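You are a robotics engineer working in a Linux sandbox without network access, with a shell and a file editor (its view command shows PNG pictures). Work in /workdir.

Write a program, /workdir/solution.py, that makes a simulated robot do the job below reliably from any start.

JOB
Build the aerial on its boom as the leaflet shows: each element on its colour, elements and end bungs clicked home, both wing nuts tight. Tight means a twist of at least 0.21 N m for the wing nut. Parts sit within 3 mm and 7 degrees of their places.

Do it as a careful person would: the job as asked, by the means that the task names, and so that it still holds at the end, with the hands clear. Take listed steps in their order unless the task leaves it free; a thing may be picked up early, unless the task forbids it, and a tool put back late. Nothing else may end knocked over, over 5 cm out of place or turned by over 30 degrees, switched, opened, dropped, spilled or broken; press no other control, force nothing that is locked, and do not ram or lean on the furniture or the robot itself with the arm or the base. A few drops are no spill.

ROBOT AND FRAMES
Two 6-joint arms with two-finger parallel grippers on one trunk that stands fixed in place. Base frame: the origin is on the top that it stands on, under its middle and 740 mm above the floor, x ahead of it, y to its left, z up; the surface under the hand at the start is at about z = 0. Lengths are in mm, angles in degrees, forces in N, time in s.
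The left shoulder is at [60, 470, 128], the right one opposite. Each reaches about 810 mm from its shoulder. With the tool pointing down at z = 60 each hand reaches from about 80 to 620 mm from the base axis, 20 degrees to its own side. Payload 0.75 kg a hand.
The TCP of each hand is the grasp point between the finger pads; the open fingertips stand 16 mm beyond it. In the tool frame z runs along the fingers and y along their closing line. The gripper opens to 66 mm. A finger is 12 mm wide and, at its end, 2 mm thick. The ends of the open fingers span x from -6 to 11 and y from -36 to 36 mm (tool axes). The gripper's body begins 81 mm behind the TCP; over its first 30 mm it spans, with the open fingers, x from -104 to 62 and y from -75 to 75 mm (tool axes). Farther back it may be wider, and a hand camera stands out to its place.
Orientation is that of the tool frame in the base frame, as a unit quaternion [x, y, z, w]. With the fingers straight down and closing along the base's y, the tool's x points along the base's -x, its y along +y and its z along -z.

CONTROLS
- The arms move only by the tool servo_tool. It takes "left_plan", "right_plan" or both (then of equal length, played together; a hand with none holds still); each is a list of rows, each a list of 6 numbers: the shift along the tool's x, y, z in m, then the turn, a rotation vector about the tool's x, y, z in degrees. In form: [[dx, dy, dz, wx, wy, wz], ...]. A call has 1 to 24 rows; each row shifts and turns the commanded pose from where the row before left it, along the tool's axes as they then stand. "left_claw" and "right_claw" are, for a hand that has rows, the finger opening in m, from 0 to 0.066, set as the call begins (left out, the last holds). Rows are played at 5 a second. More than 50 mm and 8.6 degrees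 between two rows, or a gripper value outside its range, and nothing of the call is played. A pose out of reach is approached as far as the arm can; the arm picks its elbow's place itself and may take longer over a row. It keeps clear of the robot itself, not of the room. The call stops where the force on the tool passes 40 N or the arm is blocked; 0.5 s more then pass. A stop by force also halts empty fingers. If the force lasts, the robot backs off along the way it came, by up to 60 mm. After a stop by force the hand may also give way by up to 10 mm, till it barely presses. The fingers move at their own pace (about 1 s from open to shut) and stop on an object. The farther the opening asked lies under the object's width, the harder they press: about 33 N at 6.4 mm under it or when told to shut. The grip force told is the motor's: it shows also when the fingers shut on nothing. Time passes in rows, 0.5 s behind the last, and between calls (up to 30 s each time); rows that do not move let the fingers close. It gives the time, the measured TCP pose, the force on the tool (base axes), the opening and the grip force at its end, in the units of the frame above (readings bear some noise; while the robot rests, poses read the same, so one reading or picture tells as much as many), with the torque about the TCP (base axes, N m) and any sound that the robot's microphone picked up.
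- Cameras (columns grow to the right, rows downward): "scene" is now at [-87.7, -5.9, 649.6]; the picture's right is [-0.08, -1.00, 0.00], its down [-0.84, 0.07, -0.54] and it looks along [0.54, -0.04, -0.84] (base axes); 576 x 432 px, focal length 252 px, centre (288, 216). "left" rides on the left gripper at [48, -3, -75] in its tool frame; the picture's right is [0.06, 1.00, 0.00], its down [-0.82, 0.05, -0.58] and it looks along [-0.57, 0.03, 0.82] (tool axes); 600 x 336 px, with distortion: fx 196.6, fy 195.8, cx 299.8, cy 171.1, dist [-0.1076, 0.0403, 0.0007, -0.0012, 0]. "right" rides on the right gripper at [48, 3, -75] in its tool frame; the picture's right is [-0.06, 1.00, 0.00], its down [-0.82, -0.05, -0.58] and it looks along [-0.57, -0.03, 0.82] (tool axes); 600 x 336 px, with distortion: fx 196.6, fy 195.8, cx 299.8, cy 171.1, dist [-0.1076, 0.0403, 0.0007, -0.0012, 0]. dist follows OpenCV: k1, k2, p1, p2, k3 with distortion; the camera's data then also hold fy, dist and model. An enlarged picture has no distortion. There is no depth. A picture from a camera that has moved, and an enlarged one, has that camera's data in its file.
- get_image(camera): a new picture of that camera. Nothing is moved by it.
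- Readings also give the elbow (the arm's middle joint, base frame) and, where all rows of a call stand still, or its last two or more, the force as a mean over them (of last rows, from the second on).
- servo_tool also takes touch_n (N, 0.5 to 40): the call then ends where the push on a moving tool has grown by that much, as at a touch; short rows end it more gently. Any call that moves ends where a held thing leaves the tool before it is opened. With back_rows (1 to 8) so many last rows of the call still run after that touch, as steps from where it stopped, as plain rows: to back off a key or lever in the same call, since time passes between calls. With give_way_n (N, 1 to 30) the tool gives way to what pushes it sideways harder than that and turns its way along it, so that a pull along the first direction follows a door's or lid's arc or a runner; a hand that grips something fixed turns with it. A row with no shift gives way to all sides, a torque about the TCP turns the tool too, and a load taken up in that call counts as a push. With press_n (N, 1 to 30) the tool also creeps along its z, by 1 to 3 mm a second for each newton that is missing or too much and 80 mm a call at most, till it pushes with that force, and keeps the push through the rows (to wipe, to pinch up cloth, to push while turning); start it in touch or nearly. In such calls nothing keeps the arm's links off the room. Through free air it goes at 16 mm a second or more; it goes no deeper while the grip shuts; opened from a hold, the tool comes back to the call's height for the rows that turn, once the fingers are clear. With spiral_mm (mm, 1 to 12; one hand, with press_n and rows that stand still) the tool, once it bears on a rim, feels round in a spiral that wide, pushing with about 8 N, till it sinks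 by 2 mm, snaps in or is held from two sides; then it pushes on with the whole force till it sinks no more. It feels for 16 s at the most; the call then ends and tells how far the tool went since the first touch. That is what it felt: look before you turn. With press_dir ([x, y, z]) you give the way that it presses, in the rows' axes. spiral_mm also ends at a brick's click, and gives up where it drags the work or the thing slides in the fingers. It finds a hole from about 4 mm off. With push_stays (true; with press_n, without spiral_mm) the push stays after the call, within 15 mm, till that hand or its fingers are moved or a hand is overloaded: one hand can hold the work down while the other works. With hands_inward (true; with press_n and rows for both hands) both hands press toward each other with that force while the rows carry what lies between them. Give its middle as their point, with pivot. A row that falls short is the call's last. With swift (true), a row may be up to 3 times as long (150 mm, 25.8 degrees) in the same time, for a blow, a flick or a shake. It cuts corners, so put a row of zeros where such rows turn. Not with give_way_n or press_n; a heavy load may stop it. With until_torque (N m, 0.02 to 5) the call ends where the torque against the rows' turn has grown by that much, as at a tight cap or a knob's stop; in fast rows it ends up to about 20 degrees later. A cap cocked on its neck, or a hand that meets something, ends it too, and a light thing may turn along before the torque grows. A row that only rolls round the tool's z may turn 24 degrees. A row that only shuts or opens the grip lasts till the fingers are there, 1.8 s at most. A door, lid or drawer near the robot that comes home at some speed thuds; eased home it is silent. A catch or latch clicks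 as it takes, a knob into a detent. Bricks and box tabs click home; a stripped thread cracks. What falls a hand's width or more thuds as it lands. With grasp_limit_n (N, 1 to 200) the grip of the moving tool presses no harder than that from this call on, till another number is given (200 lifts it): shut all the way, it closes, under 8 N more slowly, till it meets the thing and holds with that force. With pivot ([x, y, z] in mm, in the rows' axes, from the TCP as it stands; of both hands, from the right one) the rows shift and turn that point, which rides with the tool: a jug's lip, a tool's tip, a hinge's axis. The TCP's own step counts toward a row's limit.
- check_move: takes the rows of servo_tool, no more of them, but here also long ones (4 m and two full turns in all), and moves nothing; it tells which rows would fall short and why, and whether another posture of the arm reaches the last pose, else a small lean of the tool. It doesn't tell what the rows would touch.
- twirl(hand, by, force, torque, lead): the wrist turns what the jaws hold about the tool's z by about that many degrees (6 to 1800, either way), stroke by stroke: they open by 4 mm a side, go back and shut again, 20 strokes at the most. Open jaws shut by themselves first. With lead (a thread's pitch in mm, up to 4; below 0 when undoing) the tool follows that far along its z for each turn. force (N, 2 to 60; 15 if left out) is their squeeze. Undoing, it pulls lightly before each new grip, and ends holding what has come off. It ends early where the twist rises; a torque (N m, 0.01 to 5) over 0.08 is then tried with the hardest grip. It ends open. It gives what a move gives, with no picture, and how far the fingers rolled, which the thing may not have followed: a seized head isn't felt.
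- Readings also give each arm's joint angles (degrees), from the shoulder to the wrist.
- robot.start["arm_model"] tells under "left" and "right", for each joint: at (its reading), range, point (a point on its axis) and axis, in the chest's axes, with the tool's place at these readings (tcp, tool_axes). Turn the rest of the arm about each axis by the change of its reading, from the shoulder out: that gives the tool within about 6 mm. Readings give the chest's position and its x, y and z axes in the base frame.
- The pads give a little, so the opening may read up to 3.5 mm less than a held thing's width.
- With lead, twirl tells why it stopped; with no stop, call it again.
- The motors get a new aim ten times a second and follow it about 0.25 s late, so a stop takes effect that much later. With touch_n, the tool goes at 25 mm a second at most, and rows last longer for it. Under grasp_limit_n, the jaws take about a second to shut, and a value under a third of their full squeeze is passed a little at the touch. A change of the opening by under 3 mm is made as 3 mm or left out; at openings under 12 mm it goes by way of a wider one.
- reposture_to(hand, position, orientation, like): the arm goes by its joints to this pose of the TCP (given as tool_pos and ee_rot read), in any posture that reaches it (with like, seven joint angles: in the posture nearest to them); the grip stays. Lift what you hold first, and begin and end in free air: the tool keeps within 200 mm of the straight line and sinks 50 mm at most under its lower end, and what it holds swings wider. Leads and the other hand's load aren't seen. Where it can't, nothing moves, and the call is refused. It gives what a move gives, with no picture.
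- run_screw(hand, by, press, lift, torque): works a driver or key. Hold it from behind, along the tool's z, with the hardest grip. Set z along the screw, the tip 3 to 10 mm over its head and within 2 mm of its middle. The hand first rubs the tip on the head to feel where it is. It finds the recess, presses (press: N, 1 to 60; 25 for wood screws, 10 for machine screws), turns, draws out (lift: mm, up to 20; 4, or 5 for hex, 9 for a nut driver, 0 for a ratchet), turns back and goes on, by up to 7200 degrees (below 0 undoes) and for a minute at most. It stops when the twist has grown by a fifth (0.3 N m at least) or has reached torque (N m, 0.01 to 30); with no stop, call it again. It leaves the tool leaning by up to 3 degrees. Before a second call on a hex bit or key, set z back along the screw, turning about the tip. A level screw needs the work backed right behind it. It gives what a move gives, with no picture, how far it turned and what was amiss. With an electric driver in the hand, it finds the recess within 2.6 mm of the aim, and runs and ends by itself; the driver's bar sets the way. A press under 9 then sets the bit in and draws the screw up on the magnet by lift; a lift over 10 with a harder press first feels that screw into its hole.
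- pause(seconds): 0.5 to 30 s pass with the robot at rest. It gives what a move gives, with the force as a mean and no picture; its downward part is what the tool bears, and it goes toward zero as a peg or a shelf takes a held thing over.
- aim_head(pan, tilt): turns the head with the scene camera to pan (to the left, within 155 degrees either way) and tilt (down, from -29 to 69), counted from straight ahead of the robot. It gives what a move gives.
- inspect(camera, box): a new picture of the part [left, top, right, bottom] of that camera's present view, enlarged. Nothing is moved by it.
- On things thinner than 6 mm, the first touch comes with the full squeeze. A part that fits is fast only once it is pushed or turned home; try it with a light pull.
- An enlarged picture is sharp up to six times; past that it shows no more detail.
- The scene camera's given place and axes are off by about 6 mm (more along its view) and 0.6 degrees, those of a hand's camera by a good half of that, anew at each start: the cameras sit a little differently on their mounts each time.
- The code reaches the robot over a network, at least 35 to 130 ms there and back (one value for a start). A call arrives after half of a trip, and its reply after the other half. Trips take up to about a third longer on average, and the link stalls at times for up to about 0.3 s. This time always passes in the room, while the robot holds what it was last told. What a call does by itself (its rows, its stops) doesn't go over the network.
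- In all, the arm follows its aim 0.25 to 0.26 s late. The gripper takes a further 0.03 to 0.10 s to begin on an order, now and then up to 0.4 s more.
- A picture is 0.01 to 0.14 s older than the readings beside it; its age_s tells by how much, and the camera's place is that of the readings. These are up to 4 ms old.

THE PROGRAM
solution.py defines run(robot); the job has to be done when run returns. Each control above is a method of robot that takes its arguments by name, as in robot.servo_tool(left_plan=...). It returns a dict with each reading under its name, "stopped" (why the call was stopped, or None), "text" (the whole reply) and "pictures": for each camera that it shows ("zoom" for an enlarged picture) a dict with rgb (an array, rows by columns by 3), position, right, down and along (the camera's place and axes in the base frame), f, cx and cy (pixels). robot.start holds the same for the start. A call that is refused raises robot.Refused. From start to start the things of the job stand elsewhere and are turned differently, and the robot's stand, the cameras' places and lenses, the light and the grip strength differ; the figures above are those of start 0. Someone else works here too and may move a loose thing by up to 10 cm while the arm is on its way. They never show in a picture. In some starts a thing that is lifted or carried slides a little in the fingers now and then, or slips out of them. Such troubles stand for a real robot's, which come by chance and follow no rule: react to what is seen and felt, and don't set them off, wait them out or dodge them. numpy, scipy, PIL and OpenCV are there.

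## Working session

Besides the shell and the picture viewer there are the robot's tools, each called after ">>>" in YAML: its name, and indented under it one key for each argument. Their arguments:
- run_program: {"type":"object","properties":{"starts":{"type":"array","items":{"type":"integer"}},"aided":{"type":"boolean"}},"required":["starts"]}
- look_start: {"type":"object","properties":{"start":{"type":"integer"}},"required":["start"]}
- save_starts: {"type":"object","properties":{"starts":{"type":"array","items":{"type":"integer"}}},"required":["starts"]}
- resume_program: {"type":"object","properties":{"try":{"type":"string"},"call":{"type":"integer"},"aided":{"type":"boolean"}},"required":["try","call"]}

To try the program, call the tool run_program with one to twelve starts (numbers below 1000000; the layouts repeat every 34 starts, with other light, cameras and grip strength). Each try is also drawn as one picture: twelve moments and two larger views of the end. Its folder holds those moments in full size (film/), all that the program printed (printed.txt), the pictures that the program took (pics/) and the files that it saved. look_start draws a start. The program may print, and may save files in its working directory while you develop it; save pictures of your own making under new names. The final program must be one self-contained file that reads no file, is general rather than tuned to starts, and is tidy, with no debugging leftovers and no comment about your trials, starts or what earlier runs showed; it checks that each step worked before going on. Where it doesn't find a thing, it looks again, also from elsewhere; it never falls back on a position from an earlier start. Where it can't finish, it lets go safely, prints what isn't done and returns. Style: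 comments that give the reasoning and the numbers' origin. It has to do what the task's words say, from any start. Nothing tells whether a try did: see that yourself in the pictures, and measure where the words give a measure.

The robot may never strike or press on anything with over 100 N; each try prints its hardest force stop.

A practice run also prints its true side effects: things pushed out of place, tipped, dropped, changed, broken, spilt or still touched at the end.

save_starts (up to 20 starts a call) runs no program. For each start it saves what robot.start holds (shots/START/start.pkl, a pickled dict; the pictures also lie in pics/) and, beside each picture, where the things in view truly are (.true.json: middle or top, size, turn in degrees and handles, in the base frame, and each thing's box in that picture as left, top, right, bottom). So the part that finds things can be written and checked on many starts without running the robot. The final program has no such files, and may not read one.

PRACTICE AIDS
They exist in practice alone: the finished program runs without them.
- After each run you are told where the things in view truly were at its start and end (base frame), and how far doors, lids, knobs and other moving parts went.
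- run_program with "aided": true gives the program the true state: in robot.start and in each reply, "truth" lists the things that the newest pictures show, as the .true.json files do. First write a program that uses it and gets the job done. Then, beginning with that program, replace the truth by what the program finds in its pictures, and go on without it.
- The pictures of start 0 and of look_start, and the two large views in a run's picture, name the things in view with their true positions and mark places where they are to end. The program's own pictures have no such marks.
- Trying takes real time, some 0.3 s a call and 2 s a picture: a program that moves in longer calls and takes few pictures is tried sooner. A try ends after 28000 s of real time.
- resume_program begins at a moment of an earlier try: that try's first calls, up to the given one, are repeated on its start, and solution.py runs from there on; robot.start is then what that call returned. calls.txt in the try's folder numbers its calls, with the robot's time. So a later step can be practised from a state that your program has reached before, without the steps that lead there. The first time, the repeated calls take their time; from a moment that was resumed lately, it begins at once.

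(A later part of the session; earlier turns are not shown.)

```bash
cd /workdir && cat src/00_head.py src/10_frames.py src/20_shape.py src/30_parts.py
```

```text
import collections
import functools
import itertools

import cv2
import numpy as np
from scipy.spatial import ConvexHull, cKDTree
from scipy.spatial.transform import Rotation


# ---------------------------------------------------------------------------------------------
# Frames: 4 x 4 matrices, in mm and degrees
# ---------------------------------------------------------------------------------------------

def shift(x=0.0, y=0.0, z=0.0):
    frame = np.eye(4)
    frame[:3, 3] = x, y, z
    return frame


def turn(x=0.0, y=0.0, z=0.0):
    """The frame turned by the rotation vector (x, y, z)."""
    frame = np.eye(4)
    frame[:3, :3] = cv2.Rodrigues(np.radians([x, y, z], dtype=float))[0]
    return frame


def inv(frame):
    back = np.eye(4)
    back[:3, :3] = frame[:3, :3].T
    back[:3, 3] = -frame[:3, :3].T @ frame[:3, 3]
    return back


def carry(frame, points):
    return np.asarray(points, float) @ frame[:3, :3].T + frame[:3, 3]


def gap(frame, goal):
    """Shift and rotation vector, in base axes, that take one frame to another."""
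    rotation = Rotation.from_matrix(goal[:3, :3] @ frame[:3, :3].T)
    return np.r_[goal[:3, 3] - frame[:3, 3], rotation.as_rotvec(degrees=True)]


def nudge(frame, step):
    """The frame moved by a gap: turned about its own origin, then shifted."""
    moved = turn(*step[3:]) @ frame
    moved[:3, 3] = frame[:3, 3] + step[:3]
    return moved


def apart(frame, goal):
    """Distance and angle between two frames."""
    step = gap(frame, goal)
    return np.linalg.norm(step[:3]), np.linalg.norm(step[3:])


def raised(frame, height):
    return shift(z=height) @ frame


DOWN = turn(y=180)                  # fingers straight down, closing along the base's y


# ---------------------------------------------------------------------------------------------
# Shapes: unions of convex solids, for drawing edges and for finding collisions
# ---------------------------------------------------------------------------------------------

def box(xs, ys, zs, rounding=0.0):
    """Corners of a box, each side given as (from, to) or as a width about zero."""
    spans = [np.sort(s) if np.ndim(s) else np.array([-s / 2, s / 2]) for s in (xs, ys, zs)]
    corners = np.array(list(itertools.product(*spans)), float)
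    if not rounding:
        return corners
    fan = np.array([d for d in itertools.product(range(3), repeat=3) if max(d) == 2], float)
    fan = fan[(fan == 0).any(1)]
    fan = np.unique(fan / np.linalg.norm(fan, axis=1)[:, None], axis=0)
    out = np.sign(corners - corners.mean(0))
    return np.vstack([c + rounding * s * (fan - 1) for c, s in zip(corners, out)])


def ring(centre, axis, radius, count=16):
    axis = np.asarray(axis, float) / np.linalg.norm(axis)
    u = np.cross(axis, np.eye(3)[np.argmin(abs(axis))])
    u /= np.linalg.norm(u)
    angle = np.linspace(0, 2 * np.pi, count, endpoint=False)[:, None]
    return np.asarray(centre) + radius * (np.cos(angle) * u + np.sin(angle) * np.cross(axis, u))


def rod(start, end, radius, count=16):
    axis = np.subtract(end, start)
    return np.vstack([ring(start, axis, radius, count), ring(end, axis, radius, count)])


def plate(outline, axis, span):
    """An outline in the two other axes, drawn out along `axis`."""
    return np.vstack([np.insert(np.array(outline, float), axis, s, axis=1) for s in span])


class Shape:
    """Solids are (corner points, paint); marks are closed outlines drawn on a face."""

    def __init__(self, solids, marks=()):
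        self.solids = [np.asarray(points, float) for points, _ in solids]
        self.paints = [paint for _, paint in solids]
        ends, normals, planes, glossy, first = [], [], [], [], 0
        for points, paint in zip(self.solids, self.paints):
            hull = ConvexHull(points)
            planes.append(np.unique(hull.equations.round(5), axis=0))
            for face, (corners, others) in enumerate(zip(hull.simplices, hull.neighbors)):
                for k, other in enumerate(others):
                    pair = hull.equations[[face, other], :3]
                    if face < other and pair[0] @ pair[1] < 0.9999:
                        ends.append(first + np.delete(corners, k))
                        normals.append(pair)
                        glossy.append(paint == "rod")
            first += len(points)
        self.solid_edges = len(ends)
        for outline, normal in marks:
            count = len(outline)
            ends += [first + np.array([k, (k + 1) % count]) for k in range(count)]
            normals += [[normal, normal]] * count
            first += count
        self.corners = np.vstack(self.solids + [outline for outline, _ in marks])
        self.ends, self.normals = np.array(ends), np.array(normals, float)
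        # Facets that meet at under 32 degrees stand for a curved face and show no edge.
        self.sharp = (self.normals[:, 0] * self.normals[:, 1]).sum(1) < 0.85
        self.sharp[self.solid_edges:] = True
        self.glossy = np.r_[glossy, np.zeros(len(ends) - len(glossy), bool)]
        self.planes = np.vstack(planes)
        self.starts = np.cumsum([0] + [len(p) for p in planes[:-1]])
        self.low, self.high = self.corners.min(0), self.corners.max(0)
        self.middle = (self.low + self.high) / 2
        self.radius = np.linalg.norm(self.high - self.middle)

    def hides(self, points, eye, margin=-0.15):
        """Which points (own frame) lie behind the shape, grown by `margin`, seen from `eye`."""
        here = points @ self.planes[:, :3].T + self.planes[:, 3] - margin
        there = self.planes[:, :3] @ eye + self.planes[:, 3] - margin
        with np.errstate(divide="ignore", invalid="ignore"):
            crossing = here / (here - there)
        enter = np.where(here > 0, np.where(there > 0, 2.0, crossing), 0.0)
        leave = np.where((here <= 0) & (there > 0), crossing, 1.0)
        return (np.maximum.reduceat(enter, self.starts, 1)
                < np.minimum.reduceat(leave, self.starts, 1)).any(1)

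    def distance(self, points):
        """A lower bound of each point's distance from the shape; below zero inside."""
        above = points @ self.planes[:, :3].T + self.planes[:, 3]
        return np.maximum.reduceat(above, self.starts, 1).min(1)

    def cloud(self, spacing):
        """Points over the whole surface, about `spacing` apart."""
        points = []
        for solid in self.solids:
            for a, b, c in solid[ConvexHull(solid).simplices]:
                count = int(np.linalg.norm([b - a, c - b, a - c], axis=1).max() / spacing) + 2
                u, v = np.array(np.triu_indices(count + 1))[..., None] / count
                points.append(a + v * (b - a) + u * (c - b))
        points = np.vstack(points)
        return points[np.unique((points / spacing).round(), axis=0, return_index=True)[1]]

    def edge_points(self, eye, spacing):
        """Points along the outlines and creases that face `eye`: (edge number, share of it)."""
        a, b = self.corners[self.ends].transpose(1, 0, 2)
        facing = np.einsum("ijk,ik->ij", self.normals, eye - a) > 0
        shown = np.flatnonzero((facing[:, 0] != facing[:, 1]) | (facing[:, 0] & self.sharp))
        sight = (a[shown] + b[shown]) / 2 - eye
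        length = np.linalg.norm(np.cross(b[shown] - a[shown], sight), axis=1)
        reach = np.r_[0, np.cumsum(length / np.linalg.norm(sight, axis=1))]
        along = np.arange(spacing / 2, reach[-1], spacing)
        k = np.searchsorted(reach, along) - 1
        return shown[k], (along - reach[k]) / (reach[k + 1] - reach[k])



# ---------------------------------------------------------------------------------------------
# The parts, measured from close pictures. Each has its origin under its hole (or its middle),
# z up and x along the boom, as it sits when the aerial is built.
# ---------------------------------------------------------------------------------------------

SIDES = (1, -1)
UP = (0, 0, 1)
ELEMENT_LENGTHS = {"red": 176, "yellow": 164, "green": 152, "blue": 140, "white": 128}

# The boom's origin is on the table under its middle; x points to the white band.
BOOM_END, BOOM_TOP, BOOM_AXIS = 240.0, 45.0, 37.5
BANDS = {colour: -1.0 + 47.25 * k for k, colour in enumerate(ELEMENT_LENGTHS)}
LONG_STUD, SHORT_STUD = (-69.4, 83.0), (-183.2, 60.0)         # x, and the height of the tip


def element_shape(colour):
    half = ELEMENT_LENGTHS[colour] / 2
    solids = [(box(18, 22, (13.5, 24), 1.0), colour), (box(18, 22, (9, 13.5), 0.3), colour),
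              (rod((0, 8 - half, 18.6), (0, half - 8, 18.6), 3), "rod")]
    for s in SIDES:
        leg = [(s * 11, 0), (s * 11, 9), (s * 8, 9), (s * 8, 2), (s * 9.5, 0)]
        solids += [(plate(leg, 0, (-9, 9)), colour),
                   (rod((0, s * (half - 8), 18.6), (0, s * half, 18.6), 3.2), colour)]
    return Shape(solids, [(ring((0, 0, 9), UP, 3.1), (0, 0, -1))])


def nut_shape():
    wing = np.array([(6, 2.45), (12, 5), (16.5, 13.1), (14.5, 18.1), (9.4, 17.6), (4.8, 9)])
    solids = [(rod((0, 0, 0), (0, 0, 9.1), 6.8, 24), "steel")]
    solids += [(plate(wing * (s, 1), 1, (-1.7, 1.7)), "steel") for s in SIDES]
    return Shape(solids, [(ring((0, 0, 0), UP, 3.9), (0, 0, -1))])


def bung_shape():
    """Unlike the others, this has its origin under its head, with the spigot along z."""
    spigot = np.vstack([box(9.7, 9.7, (14, 22.2)), box(7.8, 7.8, (24.1, 24.2))[1::2]])
    return Shape([(box(17, 17, (0, 14), 1.5), "black"), (spigot, "black")])


def drilled_shape(width, height, paint):
    return Shape([(box(width, width, (0, height)), paint)], [(ring((0, 0, height), UP, 3.3), UP)])


def dipole_shape():
    solids = [(box(44, 44, (9, 13.5), 0.5), "black")]
    bend = np.radians(np.linspace(0, 180, 7))
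    for s in SIDES:
        rib = (s * 14.2, s * 15.7)
        solids += [(box(44, (s * 8.3, s * 10.3), (0, 9)), "black"),
                   (box(24, rib, (13.5, 18)), "black"), (box(rib, 24, (13.5, 18)), "black"),
                   (rod((s * 14.1, -97.5, 10.4), (s * 14.1, 97.5, 10.4), 3), "rod")]
        arc = np.c_[14.1 * np.cos(bend), s * (97.5 + 14.1 * np.sin(bend)), np.full(7, 10.4)]
        solids += [(rod(a, b, 3, 12), "rod") for a, b in zip(arc, arc[1:])]
    return Shape(solids, [(ring((0, 0, 13.5), UP, 3.3), UP)])


def reflector_shape():
    solids = [(box((-18, 50), 22, (7, 11.3)), "black"),
              (box((36.5, 46.5), 22, (11.3, 84), 1.0), "black")]
    solids += [(box((-18, 50), (s * 8, s * 11), (0, 7)), "black") for s in SIDES]
    for z in (22, 50, 78):
        solids.append((rod((41.5, -118, z), (41.5, 118, z), 3), "rod"))
        solids += [(rod((41.5, s * 118, z), (41.5, s * 125, z), 3.2), "black") for s in SIDES]
    return Shape(solids, [(ring((0, 0, 11.3), UP, 3.3), UP)])


def boom_shape():
    solids = [(box(2 * BOOM_END, 15, (30, BOOM_TOP), 0.4), "steel")]
    solids += [(rod((x, 0, BOOM_TOP), (x, 0, tip), 2.3), "steel")
               for x, tip in (LONG_STUD, SHORT_STUD)]
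    for colour, x in BANDS.items():
        peg = np.vstack([rod((x, 0, BOOM_TOP), (x, 0, 47), 2.1), ring((x, 0, 49), UP, 1.3)])
        solids += [(box((x - 11.7, x + 11.7), 15.2, (29.9, 45.1)), colour), (peg, "steel")]
    mouth = 5.4 * np.array([(-1, -1), (1, -1), (1, 1), (-1, 1)]) + (0, BOOM_AXIS)
    return Shape(solids, [(plate(mouth, 0, (s * BOOM_END,)), (s, 0, 0)) for s in SIDES])


def cradle_shape():
    solids = [(box(450, 23.5, (0, 9.5), 1.0), "wood")]
    for s in SIDES:
        solids.append((box((s * 208, s * 224), 60, (0, 30), 1.0), "wood"))
        solids += [(box((s * 208, s * 224), (k * 9, k * 18), (30, 42)), "wood") for k in SIDES]
    return Shape(solids)


def finger_solids(opening):
    """In the tool's frame: wedges whose tips, 10 mm wide, stand 16.5 mm beyond the TCP."""
    def section(side, z, xs, ys):
        return [(x, side * (opening / 2 + y), z) for x in xs for y in ys]
    return [(section(s, 16.5, (-2.6, 7.3), (0.1, 2)) + section(s, -53.4, (-27, 21), (6.9, 33.8)),
             "black") for s in SIDES]


@functools.cache
def hand_shape(opening):
    """The whole gripper, for keeping clear. All but the fingers has 4 mm added, as a small error
    of tilt counts for more back there."""
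    root = [(-34, -58), (-27, -42), (29, -42), (36, -58), (26, -81), (-26, -81)]
    housing = [(-36, -108), (-83, -84), (-104, -94), (-110, -122), (-72, -146), (-36, -139)]
    camera = [(34, -80), (55, -68), (69, -84), (55, -103), (34, -98)]
    body = [plate(root, 1, (s * (opening / 2 + 3), s * (opening / 2 + 36))) for s in SIDES]
    body += [box((-40, 37), 158, (-132, -77)), plate(housing, 1, (-28, 28)),
             plate(camera, 1, (-20, 20)), box((-44, 58), 90, (-240, -128))]
    return Shape(finger_solids(opening) + [(points, "black") for points in body])


def leaflet_shape():
    """A folded card that stands on the table, its front toward -x."""
    return Shape([(plate([(-96, 0), (96, 0), (0, 265)], 1, (-210, 210)), "white")])


# A hold is the tool's pose in the part's frame, and the width that the fingers close on.
# `use` is "mount" for the hold that fits the part, "move" for one that turns it over or hands
# it on, and "free" for one that only gets it out of a tight place.
Hold = collections.namedtuple("Hold", "tool width use")
FINGERTIPS = (2.3, 0, 16.5)         # the middle between their ends, in the tool's frame
X, Y, Z = np.eye(3)


def holds(tips, closing, approach, width, use="move", leans=()):
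    """Both ways round of a hold whose fingertips end at `tips`. Leant about the closing line,
    it also reaches parts that lie far out or under something."""
    approach = approach / np.linalg.norm(approach)
    for across, lean in itertools.product((closing, -closing), (0, *leans)):
        tool = shift(*tips)
        tool[:3, :3] = np.column_stack([np.cross(across, approach), across, approach])
        tool = tool @ turn(*lean * Y * (across @ closing)) @ inv(shift(*FINGERTIPS))
        yield Hold(tool, width, "free" if lean else use)


class Kind:
    """What parts of one sort share. `folds` is how many turns about z look alike, and `rests`
    are the turns that put each stable face down."""

    def __init__(self, shape, folds=1, rests=((0, 0, 0),), hold_lists=(), spacing=3.0, roll=0.0):
        self.shape, self.cloud, self.roll = shape, shape.cloud(spacing), roll
        main = Shape([(shape.solids[0], "")])
        self.core = main.middle + 0.7 * (main.cloud(4.0) - main.middle)
        self.alike = [turn(z=360 * k / folds) for k in range(folds)]
        self.holds = list(itertools.chain(*hold_lists))
        self.rests = []
        for rest in (turn(*angles) @ shift(*-shape.middle) for angles in rests):
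            self.rests.append(raised(rest, -carry(rest, shape.corners)[:, 2].min()))

    def resting_spread(self, pose):
        """How far a part on the table may be from a rough pose; a round one can `roll` too."""
        axis = np.r_[0, 0, 0, pose[:3, 2]]
        return np.diag(np.square([6, 6, 2, 1.5, 1.5, 6])) + self.roll ** 2 * np.outer(axis, axis)


# A part is turned over by a slanted hold: taken with the hand leaning 45 degrees one way, it is
# put down with the hand leaning 45 degrees the other. Fingertips end 2 mm or more off the table.
LEANS = (18, -18, 32, -32)


def element_kind(colour):
    hold_lists = [holds((0, 0, 12), X, -Z, 18, "mount", LEANS),
                  holds((2.5, 0, 2), Y, -X - Z, 22), holds((-5, 0, 5.5), Y, -X, 22, leans=LEANS),
                  holds((-2, 0, 8), Y, Z - X, 22)]
    for along in (34, -34, 52, -52):
        hold_lists += [holds((-6, along, 18.6), Z, -X, 6, "free", (20, -20)),
                       holds((0, along, 11), X, -Z, 6, "free")]
    return Kind(element_shape(colour), 2, [(0, 0, 0), (0, -90, 0), (180, 0, 0)], hold_lists)


def nut_kind():
    return Kind(nut_shape(), 2, [(0, 0, 0), (90, 0, 0)],
                [holds((0, 0, 6), X, -Z, 33, "mount", LEANS), holds((0, -2, 10), X, -Y - Z, 33),
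                 holds((0, -4, 13), X, -Y, 33, leans=LEANS)], roll=12)


def bung_kind():
    return Kind(bung_shape(), 4, [(0, 0, 0), (90, 0, 0)],
                [holds((0, -5, 7), X, -Y, 17, "mount", LEANS), holds((0, -2, 5.5), X, -Y - Z, 17),
                 holds((0, 0, 3.5), X, -Z, 17, leans=LEANS)])


def drilled_kind(width, height, paint):
    return Kind(drilled_shape(width, height, paint), 4, [(0, 0, 0)],
                [holds((0, 0, 6), X, -Z, width, "mount", LEANS)])


def dipole_kind():
    return Kind(dipole_shape(), 2, hold_lists=[holds((0, 0, 4), Y, -Z, 44, "mount", (18, -18)),
                                               holds((0, 0, 5), X, -Z, 44, "free", LEANS)])


def reflector_kind():
    return Kind(reflector_shape(), hold_lists=[holds((41.5, 0, 62), X, -Z, 10, "mount", LEANS)])


class Thing:
    def __init__(self, name, kind, pose=None):
        self.name, self.kind, self.shape, self.pose = name, kind, kind.shape, pose
        self.seat = None                # its pose in the boom's frame, once it is mounted

    @property
    def middle(self):
        return carry(self.pose, self.shape.middle)


def all_things():
    """The parts in the leaflet's order, then what stays where it is."""
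    bung, nut = bung_kind(), nut_kind()
    kinds = {"first bung": bung, "second bung": bung}
    kinds.update({colour + " element": element_kind(colour) for colour in ELEMENT_LENGTHS})
    kinds.update({"dipole": dipole_kind(), "block": drilled_kind(26, 16.7, "brass"),
                  "cover": drilled_kind(41, 21.8, "orange"), "reflector": reflector_kind(),
                  "first nut": nut, "second nut": nut, "boom": Kind(boom_shape()),
                  "cradle": Kind(cradle_shape()), "leaflet": Kind(leaflet_shape(), spacing=8.0)})
    return {name: Thing(name, kind) for name, kind in kinds.items()}
```

```bash
cd /workdir && cat src/40_view.py src/50_arm.py
```

```text
# ---------------------------------------------------------------------------------------------
# Seeing: a shape's pose is found by laying its edges on the edges in a picture
# ---------------------------------------------------------------------------------------------

class View:
    """An enlarged picture (these have no distortion) with its camera."""

    def __init__(self, picture, blockers=()):
        self.rgb = np.asarray(picture["rgb"])
        self.size = np.array(self.rgb.shape[1::-1])
        self.focal = np.array([picture["f"], picture.get("fy", picture["f"])])
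        self.centre = np.array([picture["cx"], picture["cy"]]) - 0.5    # in array indices
        axes = np.column_stack([picture[k] for k in ("right", "down", "along")])
        self.frame = shift(*picture["position"])
        self.frame[:3, :3] = Rotation.from_matrix(axes).as_matrix()
        self.blockers = list(blockers)          # (shape, pose, margin) of what may be in the way
        self.slopes, self.masks = {}, None      # worked out when first needed

    @property
    def eye(self):
        return self.frame[:3, 3]

    def project(self, points):
        local = (np.asarray(points, float) - self.eye) @ self.frame[:3, :3]
        return self.centre + self.focal * local[..., :2] / np.maximum(local[..., 2:], 1e-3)

    def on_plane(self, pixels, height):
        flat = (np.asarray(pixels, float) - self.centre) / self.focal
        rays = np.concatenate([flat, np.ones_like(flat[..., :1])], -1) @ self.frame[:3, :3].T
        return self.eye + rays * (height - self.eye[2]) / np.minimum(rays[..., 2:], -1e-3)

    def scale(self, point):
        """Pixels to the mm at a point."""
        return self.focal[0] / max((point - self.eye) @ self.frame[:3, 2], 10.0)

    def shows(self, points, border=3):
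        pixels = self.project(points)
        seen = ((pixels > border) & (pixels < self.size - 1 - border)).all(1)
        for shape, pose, margin in self.blockers:
            back = inv(pose)
            seen[seen] = ~shape.hides(carry(back, points[seen]), carry(back, self.eye), margin)
        return seen

    def slope(self, blur):
        """Gradients along the columns and rows: three of colour, and one of brownness.

        Those of colour are taken over the local brightness, so edges on black parts count too."""
        if blur not in self.slopes:
            image = cv2.GaussianBlur(self.rgb.astype(np.float32), (0, 0), blur)
            grey = cv2.transform(image, np.full((1, 3), 1 / 3))
            level = cv2.GaussianBlur(grey, (0, 0), 3 * blur) + 25
            # Shadows change the grey level alone, so the two colour differences weigh more.
            mixed = cv2.transform(image, np.array([[.33, .33, .33], [1.2, -1.2, 0], [.7, .7, -1.4]]))
            layers = cv2.merge([mixed, (image[..., 0] - image[..., 2]) / (grey + 25)])
            gain = cv2.merge([1 / level] * 3 + [np.ones_like(level)])
            self.slopes[blur] = [cv2.Sobel(layers, cv2.CV_32F, *d, scale=blur / 8) * gain
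                                 for d in ((1, 0), (0, 1))]
        return self.slopes[blur]


def framing(lens, camera, points, widest=1.0):
    """The box for the closest picture that takes in these points, five times enlarged at most."""
    local = carry(inv(camera), points)
    flat = local[:, :2] / np.maximum(local[:, 2:], 20)
    squares = np.minimum((flat ** 2).sum(1, keepdims=True), 2.0)
    k1, k2 = lens.get("dist", (0, 0))[:2]
    flat = flat * (1 + k1 * squares + k2 * squares ** 2)
    size = np.array(lens["rgb"].shape[1::-1])
    pixels = np.clip(flat * lens["f"] + (lens["cx"], lens["cy"]), 0, size)
    half = size / 2 * np.clip((np.ptp(pixels, axis=0) / size).max(), 1 / 5, widest)
    centre = np.clip((pixels.min(0) + pixels.max(0)) / 2, half, size - half)
    return [int(round(edge)) for edge in np.r_[centre - half, centre + half]]


class Outline:
    """The points of a shape's edges that a view should show, with their normals in the picture."""

    def __init__(self, view, shape, pose, spacing=4.0, limit=600):
        eye = carry(inv(pose), view.eye)
        nearest = carry(pose, np.clip(eye, shape.low, shape.high))
        edge, share = shape.edge_points(eye, spacing * np.linalg.norm(nearest - view.eye)
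                                        / view.focal[0])
        a, b = shape.corners[shape.ends[edge]].transpose(1, 0, 2)
        points = a + share[:, None] * (b - a)
        keep = np.flatnonzero(view.shows(carry(pose, points)))
        keep = keep[::len(keep) // (2 * limit) + 1]
        keep = keep[~shape.hides(points[keep], eye)]
        self.view, self.edge, self.share, self.points = view, edge[keep], share[keep], points[keep]
        self.glossy = shape.glossy[self.edge]
        self.pixels = view.project(carry(pose, self.points))
        run = (b - a)[keep] / np.linalg.norm((b - a)[keep], axis=1)[:, None]
        tangent = view.project(carry(pose, self.points + 0.1 * run)) - self.pixels
        self.normals = tangent[:, ::-1] * [1, -1] / (np.linalg.norm(tangent, axis=1)[:, None] + 1e-9)

    def __len__(self):
        return len(self.points)

    def contrast(self, pixels, blur):
        """How strong an edge runs the way of each point's own, at a row of pixels for each point.

        Also how far to trust it: a rod's highlights look like edges, but its true outline is
        told from them by the change from brown to grey."""
        u, v = (np.ascontiguousarray(pixels[..., k], np.float32) for k in (0, 1))
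        du, dv = (cv2.remap(g, u, v, cv2.INTER_LINEAR) for g in self.view.slope(blur))
        nu, nv = (self.normals[:, k, None, None].astype(np.float32) for k in (0, 1))
        across, along = du * nu + dv * nv, du * nv - dv * nu
        across, along, brown = (np.sqrt(np.einsum("ijk,ijk->ij", g, g))
                                for g in (across[..., :3], along[..., :3], across[..., 3:]))
        trust = np.where(self.glossy[:, None], 0.15 + 0.85 * edge_weight(1.5 * brown), 1.0)
        return np.maximum(across - 1.5 * along, 0), trust

    def edges_near(self, reach, blur):
        """For each point the four strongest edges on its normal: their offsets and weights."""
        steps = np.arange(-reach - 1, reach + 2)
        line = self.pixels[:, None] + steps[:, None] * self.normals[:, None]
        profile, trust = self.contrast(line, blur)
        left, middle, right = profile[:, :-2], profile[:, 1:-1], profile[:, 2:]
        peaks = np.where((middle >= left) & (middle > right), middle, 0)
        offsets = steps[1:-1] + 0.5 * (left - right) / np.minimum(left - 2 * middle + right, -1e-6)
        weights = edge_weight(peaks) * trust[:, 1:-1]
        best = np.argsort(-weights, 1)[:, :4]
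        return (np.take_along_axis(offsets, best, 1).clip(-reach, reach),
                np.take_along_axis(weights, best, 1))


def edge_weight(contrast):
    """0 for the grain of a picture (under 0.01), near 1 for any real border (over 0.06)."""
    return contrast ** 2 / (contrast ** 2 + 0.03 ** 2)


# `support` is the share of the shape's visible edges that the pictures bear out; `weight` is what
# the pictures alone tell of the pose of its middle, as an inverse covariance.
Fit = collections.namedtuple("Fit", "pose support weight")


def refine(views, shape, pose, prior, spread, reaches=(10, 5, 3)):
    """Least squares on the edges, held to `prior` by `spread`: six deviations or a covariance."""
    pivot = shift(*shape.middle)
    stiffness = np.linalg.inv(spread if np.ndim(spread) == 2 else np.diag(np.square(spread)))
    support = 0.0
    for reach in reaches:
        lines = [o for o in (Outline(v, shape, pose) for v in views) if len(o)]
        if sum(map(len, lines)) < 12:
            return Fit(pose, 0.0, np.zeros((6, 6)))
        found = [o.edges_near(reach, 1.0 if reach < 8 else 1.5) for o in lines]
        for width in np.geomspace(reach / 2, max(reach / 5, 0.7), 5):
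            middle = pose @ pivot
            normal, pull = stiffness.copy(), stiffness @ gap(middle, prior @ pivot)
            votes = []
            for o, (offsets, weights) in zip(lines, found):
                points = carry(pose, o.points)
                moved = ((o.view.project(points) - o.pixels) * o.normals).sum(1)
                misses = offsets - moved[:, None]
                fits = weights * np.exp(-0.5 * (misses / width) ** 2)
                pick = np.arange(len(o)), fits.argmax(1)
                local = (points - o.view.eye) @ o.view.frame[:3, :3]
                sideways = o.normals * o.view.focal / local[:, 2:]
                inward = -(sideways * local[:, :2]).sum(1) / local[:, 2]
                by_shift = np.column_stack([sideways, inward]) @ o.view.frame[:3, :3].T
                rates = np.hstack([by_shift, np.radians(np.cross(points - middle[:3, 3], by_shift))])
                # Neighbouring points err together: about ten of them count as one measurement.
                weighed = rates.T * fits[pick] / (10 * width ** 2)
                normal += weighed @ rates
                pull += weighed @ misses[pick]
                votes.append((weights * np.exp(-0.5 * (misses / 1.2) ** 2)).max(1))
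            pose = nudge(middle, np.linalg.solve(normal, pull)) @ inv(pivot)
            support = np.concatenate(votes).mean()
    return Fit(pose, support, normal - stiffness)


def slide(view, shape, pose, reach, count=1):
    """Moves a pose across the view, by up to `reach` mm, to where its edges fit best.

    Gives up to `count` such places as (score, pose): parallel edges make for near ties."""
    outline = Outline(view, shape, pose, limit=150)
    if len(outline) < 8:
        return [(0.0, pose)]
    scale = view.scale(carry(pose, shape.middle))
    stride = max(2.0, reach * scale / 22)
    line = np.arange(-np.ceil(reach * scale / stride), np.ceil(reach * scale / stride) + 1) * stride
    steps = np.stack(np.meshgrid(line, line), -1).reshape(-1, 2)
    blur = 1.5 if stride < 3 else 2.5 if stride < 6 else 4.0
    contrast, trust = outline.contrast(outline.pixels[:, None] + steps, blur)
    score = (edge_weight(contrast / 2) * trust).mean(0).astype(np.float32)
    peaks = np.flatnonzero(score >= cv2.dilate(score.reshape(len(line), -1), np.ones((7, 7))).ravel())
    return [(score[k], shift(*view.frame[:3, :2] @ steps[k] / scale) @ pose)
            for k in peaks[np.argsort(-score[peaks])][:count]]


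def locate(views, shape, guesses, reach, spread, keep=4):
    """The best fit from any of the guessed poses, each up to `reach` mm off.

    `spread` gives the deviations that are left after sliding, or is a function of the pose."""
    slid = [found for guess in guesses for found in slide(views[0], shape, guess, reach, 3)]
    reaches = (16, 8, 4, 3) if views[0].scale(guesses[0][:3, 3]) > 3 else (7, 5, 3, 2)
    return max((refine(views, shape, pose, pose, spread(pose) if callable(spread) else spread, reaches)
                for _, pose in sorted(slid, key=lambda found: -found[0])[:keep]),
               key=lambda fit: fit.support)



# ---------------------------------------------------------------------------------------------
# An arm: its kinematics, its camera, and moves that allow for the friction in its joints
# ---------------------------------------------------------------------------------------------

# Links from robot.start["arm_model"]; the upper arm is cranked by 59.55 mm at the elbow.
UPPER_ARM, FOREARM, WRIST_TO_TCP = np.array([59.55, 0, 300]), 300.0, 199.7
# Its joint ranges, less a few degrees for corrections. The elbow stays 10 degrees from straight
# and the wrist's pitch 15 degrees from its singularity.
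JOINT_LOW = np.array([-170, -99, 21, -170, 15, -171])
JOINT_HIGH = np.array([170, 66, 170, 170, 121, 171])
# A joint trails its aim by about this much before it moves, in degrees. It is set a little under
# what was measured: too little only costs another step, too much would make the joint hunt.
DEAD_BAND = np.array([0.1, 0.7, 0.25, 0.1, 0.13, 0.12])
# N m for each degree that a joint is held back from its aim, from pressing on the table.
STIFFNESS = np.radians([150, 270, 320, 40, 120, 10])
STILL = [0.0] * 6


def forward(joints):
    """The tool's pose in the shoulder's frame."""
    return (turn(z=joints[0]) @ turn(y=joints[1]) @ shift(*UPPER_ARM) @ turn(y=joints[2])
            @ shift(z=FOREARM) @ turn(z=joints[3]) @ turn(y=joints[4]) @ turn(z=joints[5])
            @ shift(z=WRIST_TO_TCP))


def backward(poses):
    """Joint angles, elbow up, for one such pose or an array of them; NaN out of reach."""
    x, y, z = np.moveaxis(poses[..., :3, 3] - WRIST_TO_TCP * poses[..., :3, 2], -1, 0)
    upper, crank = np.linalg.norm(UPPER_ARM), np.arctan2(UPPER_ARM[0], UPPER_ARM[2])
    cosine = (x * x + y * y + z * z - upper ** 2 - FOREARM ** 2) / (2 * upper * FOREARM)
    bend = np.arccos(np.where(abs(cosine) < 1, cosine, np.nan))
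    swing = np.arctan2(y, x)
    lean = (np.arctan2(np.hypot(x, y), z)
            - np.arctan2(FOREARM * np.sin(bend), upper + FOREARM * np.cos(bend)))
    # The tool's axes as the forearm sees them give the wrist's three angles.
    ahead, left, up = np.moveaxis(poses[..., :3, :3], -2, 0)
    c, s, cp, sp = (f(a)[..., None] for a in (swing, lean + bend) for f in (np.cos, np.sin))
    ahead, left = c * ahead + s * left, c * left - s * ahead
    ahead, up = cp * ahead - sp * up, sp * ahead + cp * up
    return np.degrees(np.stack([swing, lean - crank, bend + crank,
                                np.arctan2(left[..., 2], ahead[..., 2]),
                                np.arccos(np.clip(up[..., 2], -1, 1)),
                                np.arctan2(up[..., 1], -up[..., 0])], -1))


def leeway(joints):
    """Degrees left to the nearest joint limit; negative for a pose that can't be taken."""
    return np.nan_to_num(np.minimum(joints - JOINT_LOW, JOINT_HIGH - joints).min(-1), nan=-1.0)


def row_between(start, end):
    step = gap(np.eye(4), inv(start) @ end)
    return [float(v) for v in np.r_[step[:3] / 1000, step[3:]]]


class Trouble(Exception):
    """A step did not go as planned."""


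class Arm:
    """`pose` is where the tool truly is: the readings, corrected by 18 calibrated `errors`
    (the joints' zeros, the shoulder's frame and the tool's frame)."""

    def __init__(self, robot, side):
        self.robot, self.side = robot, side
        self.sign = 1 if side == "left" else -1
        self.shoulder = shift(60, 470 * self.sign, 128.1)
        self.errors = np.zeros(18)
        self.held = None                            # the part in the fingers
        self.grip = None                            # and its pose in the tool's frame
        self.aim = None                             # the joints' aims, while the arm pushes
        # The camera's place is reported for its nominal mount. Unlike the tool's position it
        # carries no bias, which is how that bias is found.
        self.bias = np.zeros(3)
        self.note(robot.start)
        camera = View(robot.start["pictures"][side]).frame
        self.nominal = inv(self.read) @ camera
        self.nominal[:3, 3] = 48.0, -2.9 * self.sign, -74.7
        self.bias = (self.read @ self.nominal - camera)[:3, 3]
        self.mount = self.nominal
        self.note(robot.start)

    def note(self, reply):
        self.reply = reply
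        self.read = shift(*reply[self.side + "_tool_pos"] - self.bias)
        self.read[:3, :3] = Rotation.from_quat(reply[self.side + "_ee_rot"]).as_matrix()
        self.joints = backward(inv(self.shoulder) @ self.read)
        self.opening = reply[self.side + "_gripper_width"]
        return reply

    def pose_at(self, joints, errors=None):
        errors = self.errors if errors is None else errors
        return (nudge(self.shoulder, errors[6:12]) @ forward(joints + errors[:6])
                @ nudge(np.eye(4), errors[12:]))

    def joints_for(self, poses):
        return backward(inv(nudge(self.shoulder, self.errors[6:12])) @ poses
                        @ inv(nudge(np.eye(4), self.errors[12:]))) - self.errors[:6]

    @property
    def pose(self):
        return self.pose_at(self.joints)

    def play(self, rows, opening=None, **options):
        """Plays any number of rows; gives why it was stopped, or None."""
        if opening is not None:
            options[self.side + "_claw"] = float(np.clip(opening, 0, 66)) / 1000
        for k in range(0, len(rows), 24):
            options[self.side + "_plan"] = rows[k:k + 24]
            if self.note(self.robot.servo_tool(**options))["stopped"]:
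                return self.reply["stopped"]
        return None

    def follow(self, path, **options):
        """Runs through joint angles, each aim set ahead of its joint by the dead band.

        The last row takes that lead away again, or the arm would creep on while it rests."""
        joints, lead, aims = self.joints, np.zeros(6), [self.joints]
        for onward in path:
            lead = np.clip(lead + (onward - joints) / 0.15, -1, 1)
            joints = onward
            aims.append(joints + lead * DEAD_BAND)
        poses = [forward(aim) for aim in aims + [aims[-1], aims[-1], joints]]
        return self.play([row_between(a, b) for a, b in zip(poses, poses[1:])], **options)

    def line(self, start, goal, stride=24.0):
        """Joint angles along a straight line. With the leads a row stays under the 50 mm and
        8.6 degrees that are allowed."""
        step, (distance, angle) = gap(start, goal), apart(start, goal)
        count = int(max(distance / stride, angle / 5)) + 1
        return [self.joints_for(nudge(start, step * (k + 1) / count)) for k in range(count)]

    @staticmethod
    def sweep(start, goal):
        """Joint angles that change evenly, which keeps the wrist within its range."""
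        fine = [forward(joints) for joints in np.linspace(start, goal, 13)]
        steps = np.array([apart(a, b) for a, b in zip(fine, fine[1:])])
        return list(np.linspace(start, goal, int(12 * (steps / (26, 5.5)).max()) + 2)[1:])

    def run_path(self, path, **options):
        if not np.isfinite(path).all() or leeway(np.array(path)).min() < -4:
            raise Trouble("out of reach")
        stopped = self.follow(path, **options)
        if stopped:
            raise Trouble(stopped)

    def move(self, goal, stride=24.0, **options):
        self.run_path(self.line(self.pose, goal, stride), **options)

    def settle(self, goal, across=0.6, height=1.2):
        """Each correction scatters by about 0.7 mm, so it is repeated till one lands close."""
        for attempt in range(10):
            miss, slack = gap(self.pose, goal), 1 + attempt / 10
            if (np.hypot(*miss[:2]) < across * slack and abs(miss[2]) < height * slack
                    and np.linalg.norm(miss[3:]) < across * slack + 0.2):
                return
            self.move(goal, 8.0)

    def aim_for(self, goal, force, torque=(0, 0, 0)):
        """The joints' aims that push toward `goal` with a force at the fingertips: each lies as
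        far ahead as its joint gives under its share. An aim that is merely moved on along the
        push would slew the soft arm sideways by half of that way."""
        joints = self.joints_for(goal)
        tips = self.pose_at(joints) @ shift(*FINGERTIPS)
        rates = np.array([gap(tips, self.pose_at(joints + 0.01 * step) @ shift(*FINGERTIPS))
                          for step in np.eye(6)]) / 0.01
        give = (np.degrees(rates[:, :3] / 1000) @ force + rates[:, 3:] @ torque) / STIFFNESS
        return joints + give + np.clip(give, -DEAD_BAND, DEAD_BAND)

    def push(self, goal, force):
        return strain({self: self.aim_for(goal, force)})

    def open_to(self, opening, **options):
        self.play([STILL] * 7, opening, **options)      # the fingers need up to 1.4 s

    def picture(self, box):
        """An enlarged picture, with its camera put where it truly is."""
        view = View(self.robot.inspect(camera=self.side, box=box)["pictures"]["zoom"])
        view.joints = backward(inv(self.shoulder) @ view.frame @ inv(self.nominal))
        view.tool = self.pose_at(view.joints)
        view.frame = view.tool @ self.mount
        return view

    def picture_of(self, points):
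        lens = self.robot.start["pictures"][self.side]
        return self.picture(framing(lens, self.pose @ self.mount, points, 3 / 4))

    def calibrate_mount(self):
        """The fingers show where the camera sits: it may be 8 mm off, mostly along its view."""
        steps = []
        for opening in (40, 66):
            self.open_to(opening)
            view, fingers = self.picture([150, 84, 450, 252]), Shape(finger_solids(self.opening))
            view.frame = self.nominal
            guesses = [slide(view, fingers, shift(*depth * view.frame[:3, 2]), 8)[0][1]
                       for depth in (-5, 0, 5)]
            fit = max((refine([view], fingers, guess, np.eye(4), (4, 4, 4, .3, .3, .3),
                              (16, 8, 4, 3)) for guess in guesses), key=lambda fit: fit.support)
            steps.append(gap(np.eye(4), fit.pose))
        self.mount = inv(nudge(np.eye(4), np.mean(steps, 0))) @ self.nominal


def strain(aims):
    """Moves the aims of one or both arms, in step, while they push. Gives the reply."""
    spans = {arm: (arm.joints if arm.aim is None else arm.aim, aim) for arm, aim in aims.items()}
    count = 1 + int(max(max(np.array(apart(forward(start), forward(aim))) / (4, 2))
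                        for start, aim in spans.values()))
    plans = {}
    for arm, span in spans.items():
        poses = [forward(joints) for joints in np.linspace(*span, min(count, 21) + 1)]
        plans[arm.side + "_plan"] = [row_between(*pair) for pair in zip(poses, poses[1:])] + [STILL] * 3
    reply = next(iter(aims)).robot.servo_tool(**plans)
    for arm, aim in aims.items():
        arm.note(reply)
        arm.aim = None if reply["stopped"] else aim     # a stop puts the aim where the arm is
    return reply


def ease(*arms):
    """Ends a push. An arm springs back a little as it is relieved, so its aim follows twice."""
    for _ in range(2):
        if any(arm.aim is not None for arm in arms):
            strain({arm: arm.joints for arm in arms})
    for arm in arms:
        arm.aim = None
```

```bash
cd /workdir && cat src/60_plan.py src/65_survey.py
```

```text
# ---------------------------------------------------------------------------------------------
# Planning: keeping clear of things, and the chain of holds that brings a part to its place
# ---------------------------------------------------------------------------------------------

LOOK_BACK = 45.0        # a part is looked at from this far back along the fingers
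PLAY = 14.0             # the fingers open this much wider than what they take

# The robot's own feet and the post of its head, from the scene picture.
ROBOT_FEET = Shape([(rod((0, 0, 0), (0, 0, 30), 55), "black"),
                    (rod((0, 0, 0), (-60, 0, 400), 40), "black")]
                   + [(solid, "black") for y in (470, -470) for solid in (
                       rod((60, y, 0), (60, y, 22), 112), rod((60, y, 0), (60, y, 170), 85),
                       box((-150, 60), (y - 60, y + 60), (0, 80)))])
FEET_CLOUD = ROBOT_FEET.cloud(8.0)


class Obstacles:
    """The surfaces of some things and of the robot's feet, as points."""

    def __init__(self, things):
        clouds = [carry(thing.pose, thing.kind.cloud) for thing in things if thing.pose is not None]
        self.points = np.vstack(clouds + [FEET_CLOUD])
        self.tree = cKDTree(self.points)

    def clear(self, shape, pose, margin, floor=0.0):
        """Whether a shape keeps `margin` from all of them, and stays over the height `floor`."""
        corners = carry(pose, shape.corners)
        if corners[:, 2].min() < floor:
            return False
        near = self.points[((self.points > corners.min(0) - margin)
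                            & (self.points < corners.max(0) + margin)).all(1)]
        near = carry(inv(pose), near)
        near = near[((near > shape.low - margin) & (near < shape.high + margin)).all(1)]
        return len(near) == 0 or shape.distance(near).min() >= margin

    def arm_clear(self, arm, tool, opening, margin, floor=0.0, strict=True):
        """The same for a hand and its forearm, which is taken as 45 mm in radius."""
        joints = arm.joints_for(tool)
        if strict and leeway(joints) < 0:
            return False
        if not self.clear(hand_shape(round(opening)), tool, margin, floor):
            return False
        elbow = carry(arm.shoulder @ turn(z=joints[0]) @ turn(y=joints[1]), UPPER_ARM)
        wrist = carry(tool, (0, 0, -WRIST_TO_TCP))
        return self.tree.query(np.linspace(wrist, elbow, 8)[:6])[0].min() > 45 + margin

    def can_take(self, arm, tool, hold, margin):
        """Whether the open hand can come in along its fingers to this pose."""
        return all(self.arm_clear(arm, tool @ shift(z=-back), hold.width + PLAY, margin, -3.0)
                   for back in (0, 15, 30, LOOK_BACK))

    def way_out(self, arm, tool, part, grip, opening):
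        """The shortest way to lift a part: straight up, or first sideways from under the boom.

        Gives the shifts of the tool at which that way turns, or None."""
        def free(step):
            moved = shift(*step) @ tool
            return (self.clear(part.shape, moved @ grip, 2.0, -9.0)
                    and self.arm_clear(arm, moved, opening, 1.0, -9.0))

        def free_between(start, end):
            count = int(np.linalg.norm(end - start) / 8) + 2
            return all(map(free, np.linspace(start, end, count)[::-1]))

        # Raised by 8 mm, a rod that lay on the cradle's rail is midway between it and the boom.
        low, high = 8 * Z, 60 * Z
        if free_between(low, high):
            return [high]
        for reach, angle in itertools.product(range(20, 161, 20), range(0, 360, 30)):
            aside = carry(turn(z=angle), reach * X)
            if free_between(aside + low, aside + high) and free_between(low, aside + low):
                return [low, aside + low, aside + high]
        return None


Move = collections.namedtuple("Move", "arm hold taken put")


class Route:
    """Finds the next move of a part: the arm, the hold, the part's pose as that hold sees it,
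    and where on the table to put it down again (None if it can be mounted straight away)."""

    def __init__(self, arms, part, obstacles, margin):
        self.arms, self.part, self.obstacles, self.margin = arms, part, obstacles, margin
        self.grips = list(itertools.product(arms, part.kind.holds))
        self.known = {}

    def lay_out(self, goal):
        """Places to put the part down, on the middle of the table, the handiest first."""
        grid = np.array(list(itertools.product(range(110, 531, 30), range(-560, 341, 30), [10.0])))
        room = self.obstacles.tree.query(grid)[0]
        cost = (np.linalg.norm(grid - self.part.middle, axis=1)
                + 0.5 * np.linalg.norm(grid - goal[:3, 3], axis=1) - 4 * np.minimum(room, 90))
        turned = np.array([turn(z=yaw) @ rest for yaw in range(0, 360, 30)
                           for rest in self.part.kind.rests[:2]])
        spots = [shift(*grid[k, :2]) for k in np.argsort(cost) if room[k] > 35]
        self.places = (np.array(spots)[:, None] @ turned).reshape(-1, 4, 4)

    def reach(self, number):
        """For each place, and each way round of the part, whether this grip is handy there."""
        if number not in self.known:
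            arm, hold = self.grips[number]
            tools = self.places[:, None] @ (np.array(self.part.kind.alike) @ hold.tool)
            handy = tools[..., 2, 2] < -0.6
            handy[handy] = leeway(arm.joints_for(tools[handy])) > 10
            self.known[number] = handy
        return self.known[number]

    def pose_for(self, number, k):
        """The part's pose at place k as this grip sees it; None if something is in the way."""
        arm, hold = self.grips[number]
        for way in np.flatnonzero(self.reach(number)[k]):
            pose = self.places[k] @ self.part.kind.alike[way]
            if self.obstacles.can_take(arm, pose @ hold.tool, hold, self.margin + 4):
                return pose
            self.reach(number)[k, way] = False
        return None

    def meeting(self, number, onward):
        """Where this grip can put the part down for one of the grips `onward` to take it."""
        either = np.any([self.reach(other).any(1) for other in onward], 0)
        for k in np.flatnonzero(self.reach(number).any(1) & either)[:300]:
            if all(self.obstacles.clear(self.part.shape, raised(self.places[k], z), 15, -1)
                   for z in (0, 20, 40)):
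                pose = self.pose_for(number, k)
                if pose is not None and any(self.pose_for(o, k) is not None for o in onward):
                    return pose
        return None

    def takings(self):
        """The grips that can take the part where it lies, the least strained first."""
        found = []
        for (number, (arm, hold)), way in itertools.product(enumerate(self.grips),
                                                           self.part.kind.alike):
            tool = self.part.pose @ way @ hold.tool
            if tool[2, 2] < -0.6 and self.obstacles.can_take(arm, tool, hold, self.margin):
                ease = min(leeway(arm.joints_for(tool)), 25) - 100 * (hold.use == "free")
                found.append((-ease, number, self.part.pose @ way))
        return [taking[1:] for taking in sorted(found, key=lambda taking: taking[0])]

    def next_move(self, goal, can_mount):
        """Searches back from the grips that can mount the part, one putting-down at a time."""
        takings = self.takings()
        onward = [number for number, (arm, hold) in enumerate(self.grips)
                  if hold.use == "mount" and can_mount(arm, hold)]

        def liftable(number, pose):
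            arm, hold = self.grips[number]
            return self.obstacles.way_out(arm, pose @ hold.tool, self.part, inv(hold.tool),
                                          hold.width) is not None

        for number, pose in takings:
            if number in onward and liftable(number, pose):
                return Move(*self.grips[number], pose, None)
        self.lay_out(goal)
        reached = set(onward)
        while takings and onward:
            for number, pose in takings:
                put = self.meeting(number, onward)
                if put is not None and liftable(number, pose):
                    return Move(*self.grips[number], pose, put)
            onward = [number for number, (_, hold) in enumerate(self.grips)
                      if hold.use != "free" and number not in reached
                      and self.meeting(number, onward) is not None]
            reached.update(onward)
        return None


# ---------------------------------------------------------------------------------------------
# Searching: patches of colour tell where a part may be, its edges whether and how it lies there
# ---------------------------------------------------------------------------------------------

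# log(red / green) and log(blue / green), less those of the table. Taken so, they stay within
# 0.1 whatever the light and the camera. Brass counts as yellow; grey is black, white or steel.
HUES = {"table": (0, 0), "grey": (-0.14, 0.17), "yellow": (0.05, -0.75), "orange": (0.38, -0.42),
        "red": (0.87, 0.08), "green": (-0.8, -0.34), "blue": (-0.52, 0.73)}
# What the arms can reach of the table, in patches that each make a picture of 1 mm a pixel.
PATCHES = [box(xs, ys, (0, 20)) for xs in ((-40, 310), (270, 700))
           for ys in ((-740, -300), (-340, 120), (80, 540))]
TABLE_GRID = np.array(list(itertools.product(range(0, 701, 10), range(-620, 461, 10), [0.0])))


def paint_masks(view):
    """For each paint, which pixels have it."""
    logs = np.log(cv2.GaussianBlur(view.rgb.astype(np.float32), (0, 0), 1) + 8)
    tones = np.dstack([logs[..., 0] - logs[..., 1], logs[..., 2] - logs[..., 1], logs.mean(2)])
    columns, rows = view.project(TABLE_GRID[view.shows(TABLE_GRID)]).astype(int).T
    tones -= np.median(tones[rows, columns], 0)
    nearest = np.argmin([((tones[..., :2] - hue) ** 2).sum(2) for hue in HUES.values()], 0)
    masks = {paint: nearest == k for k, paint in enumerate(HUES)}
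    grey, level = masks["grey"], tones[..., 2]
    masks.update(brass=masks["yellow"], steel=grey, white=grey & (level > 0.1),
                 black=grey & (level < -0.4))
    return {paint: mask.astype(np.float32) for paint, mask in masks.items()}


def patches_of(views, paint, height=10.0):
    """Places where a paint fills most of a square of 11 mm amid the table, the fullest first."""
    found = []
    for view in views:
        view.masks = view.masks or paint_masks(view)
        side = max(3, round(11 * view.scale(view.on_plane(view.size / 2, height))))
        full = cv2.GaussianBlur(cv2.blur(view.masks[paint], (side, side)), (0, 0), side / 3)
        amid = cv2.blur(view.masks["table"], (7 * side, 7 * side)) > 0.25
        peak = full >= cv2.dilate(full, np.ones((2 * side, 2 * side)))
        rows, columns = np.nonzero(peak & amid & (full > 0.35))
        points = view.on_plane(np.column_stack([columns, rows]), height)
        shown = view.shows(points, border=side)
        found += zip(full[rows, columns][shown], points[shown])
    kept = []
    for _, point in sorted(found, key=lambda patch: -patch[0]):
        within = any(((point > patch.min(0)) & (point < patch.max(0)))[:2].all() for patch in PATCHES)
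        if within and all(np.linalg.norm(point - other) > 14 for other in kept):
            kept.append(point)
    return kept


def painted_share(view, part, pose):
    """How much of the part's main solid, were it at this pose, has the paint it should have."""
    view.masks = view.masks or paint_masks(view)
    points = carry(pose, part.kind.core)
    columns, rows = view.project(points[view.shows(points)]).astype(int).T
    return view.masks[part.shape.paints[0]][rows, columns].mean() if len(rows) else 0.0


def recognise(view, part, point):
    """Tries a part in every way it can rest, with its main solid where a patch was seen."""
    kind, guesses = part.kind, []
    step = np.clip(np.degrees(7 / kind.shape.radius), 4, 15)      # 7 mm at its ends
    for rest in kind.rests:
        span = 360 / (len(kind.alike) if abs(rest[2, 2]) > 0.9 else 1)
        for yaw in np.arange(0, span, step):
            pose = turn(z=yaw) @ rest
            body = carry(pose, kind.core.mean(0))
            at = view.on_plane(view.project(point), body[2])
            guesses.append(shift(*at - body) @ pose)
    reach = 5 + 0.4 * np.ptp(kind.core, axis=0).max()
    return locate([view], part.shape, guesses, reach, kind.resting_spread, keep=8)


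def laid_flat(pose, kind=None):
    """The nearest pose that rests on the table."""
    rests = [np.eye(4)] if kind is None else [r @ way for r in kind.rests for way in kind.alike]
    rest = max(rests, key=lambda rest: rest[2, :3] @ pose[2, :3])
    about = pose[:3, :3] @ rest[:3, :3].T
    flat = turn(z=np.degrees(np.arctan2(about[1, 0] - about[0, 1], about[0, 0] + about[1, 1]))) @ rest
    middle = np.zeros(3) if kind is None else kind.shape.middle
    return shift(*(carry(pose, middle) - carry(flat, middle))[:2]) @ flat


class Head:
    """The scene camera. `error` is how it sits on its mount, which the boom shows."""

    def __init__(self, robot):
        self.robot, self.error = robot, np.eye(4)
        self.aim(-8, 58)                # takes in all that the arms reach

    def aim(self, pan, tilt):
        self.robot.aim_head(pan=pan, tilt=tilt)
        self.lens = self.robot.get_image(camera="scene")["pictures"]["scene"]

    def picture_of(self, points):
        box = framing(self.lens, View(self.lens).frame @ self.error, points)
        view = View(self.robot.inspect(camera="scene", box=box)["pictures"]["zoom"])
        view.frame = view.frame @ self.error
        view.blockers = [(ROBOT_FEET, np.eye(4), 0.0)]
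        return view


def find_boom(head, views, stand):
    """The pose of the boom in its cradle, found by the row of its bands."""
    colours = ("red", "yellow", "green", "blue")
    rows = []
    for points in itertools.product(*(patches_of(views, c, 41.0)[:5] for c in colours)):
        run = points[-1] - points[0]
        pose = shift(*points[0][:2]) @ turn(z=np.degrees(np.arctan2(run[1], run[0])))
        pose = pose @ shift(-BANDS["red"])
        misses = carry(pose, [(BANDS[c], 0, 41) for c in colours]) - points
        rows.append((np.linalg.norm(misses, axis=1).max(), pose))
    miss, pose = min(rows, key=lambda row: row[0], default=(np.inf, None))
    if miss > 15:
        return None
    view = head.picture_of(carry(pose, box(540, 120, (0, 90))))
    # The boom lies anywhere on the table; the camera is off by 6 mm and 0.6 degrees.
    lever = leverage(carry(pose, stand.middle) - view.eye)
    spread = (lever @ np.diag(np.square((6, 6, 8, .6, .6, .6))) @ lever.T
              + np.diag(np.square((10, 10, 0, 0, 0, 3))))
    guesses = [pose @ shift(70) @ turn(z=yaw) @ shift(-70) for yaw in np.arange(-4, 4.1, 1)]
    fit = locate([view], stand, guesses, 10, spread)
    debug_view(view, [(stand, fit.pose)], 'stand %.2f' % fit.support); print('stand', fit.support, gap(laid_flat(fit.pose), fit.pose)) #DBG
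    if fit.support < 0.35:
        return None
    correction = inv(view.frame) @ laid_flat(fit.pose) @ inv(fit.pose) @ view.frame
    head.error = head.error @ correction
    for other in views:
        other.frame = other.frame @ correction
    return laid_flat(fit.pose)


def find_leaflet(head, leaflet):
    """The leaflet is the white sheet that rises from the table behind the parts."""
    view = head.picture_of(box((380, 760), (-450, 350), (0, 280)))
    side = round(25 * view.scale(view.on_plane(view.size / 2, 100.0)))
    white = cv2.blur(paint_masks(view)["white"], (side, side)) > 0.5
    grid = np.array(list(itertools.product(range(300, 721, 10), range(-450, 351, 10), [0.0])))
    grid = grid[view.shows(grid)]
    columns, rows = view.project(grid).astype(int).T
    covered = grid[white[rows, columns]]
    if len(covered) < 100:
        return None
    # Its foot is the near edge of what it covers of the table.
    middle = np.median(covered[covered[:, 0] < np.percentile(covered[:, 0], 5) + 80, 1])
    foot = np.percentile(covered[abs(covered[:, 1] - middle) < 60, 0], 8)
    guesses = [shift(foot, middle) @ turn(z=yaw) @ shift(96) for yaw in range(-21, 22, 3)]
    fit = locate([view], leaflet.shape, guesses, 45, (15, 15, 2, .3, .3, 4), keep=8)
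    debug_view(view, [(leaflet.shape, fit.pose)], 'leaflet %.2f' % fit.support); print('leaflet', fit.support, fit.pose[:2, 3]) #DBG
    return laid_flat(fit.pose) if fit.support > 0.3 else None


def search(camera, views, wanted, others):
    """Looks for the `wanted` parts among the patches that `others` don't account for."""
    known = [(thing.shape, thing.pose, 4.0) for thing in others if thing.pose is not None]
    found = []

    def accounted_for(point):
        return any(shape.hides(carry(inv(pose), [point]), carry(inv(pose), views[0].eye), margin)[0]
                   for shape, pose, margin in known)

    # Large parts come first, as a bit of one can look like a small part.
    for part in sorted(wanted, key=lambda part: -part.shape.radius):
        best, best_score = None, 0.25
        for point in patches_of(views, part.shape.paints[0]):
            if accounted_for(point):
                continue
            size = 2 * min(part.shape.radius + 15, 110)
            view = camera.picture_of(point + box(size, size, (-10, part.shape.high[2])))
            view.blockers += [(shape, pose, 1.5) for shape, pose, _ in known]
            fit = recognise(view, part, point)
            score = fit.support * painted_share(view, part, fit.pose)
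            debug_view(view, [(part.shape, fit.pose)], '%s %.2f %.2f' % (part.name, fit.support, score)); print('  search', part.name, point[:2].round(), round(fit.support, 2), round(score, 2)) #DBG
            if score > best_score:
                best, best_score = fit.pose, score
            if score > 0.42:
                break
        if best is not None:
            part.pose = laid_flat(best, part.kind)
            known.append((part.shape, best, 4.0))
            found.append(part)
    return found
```

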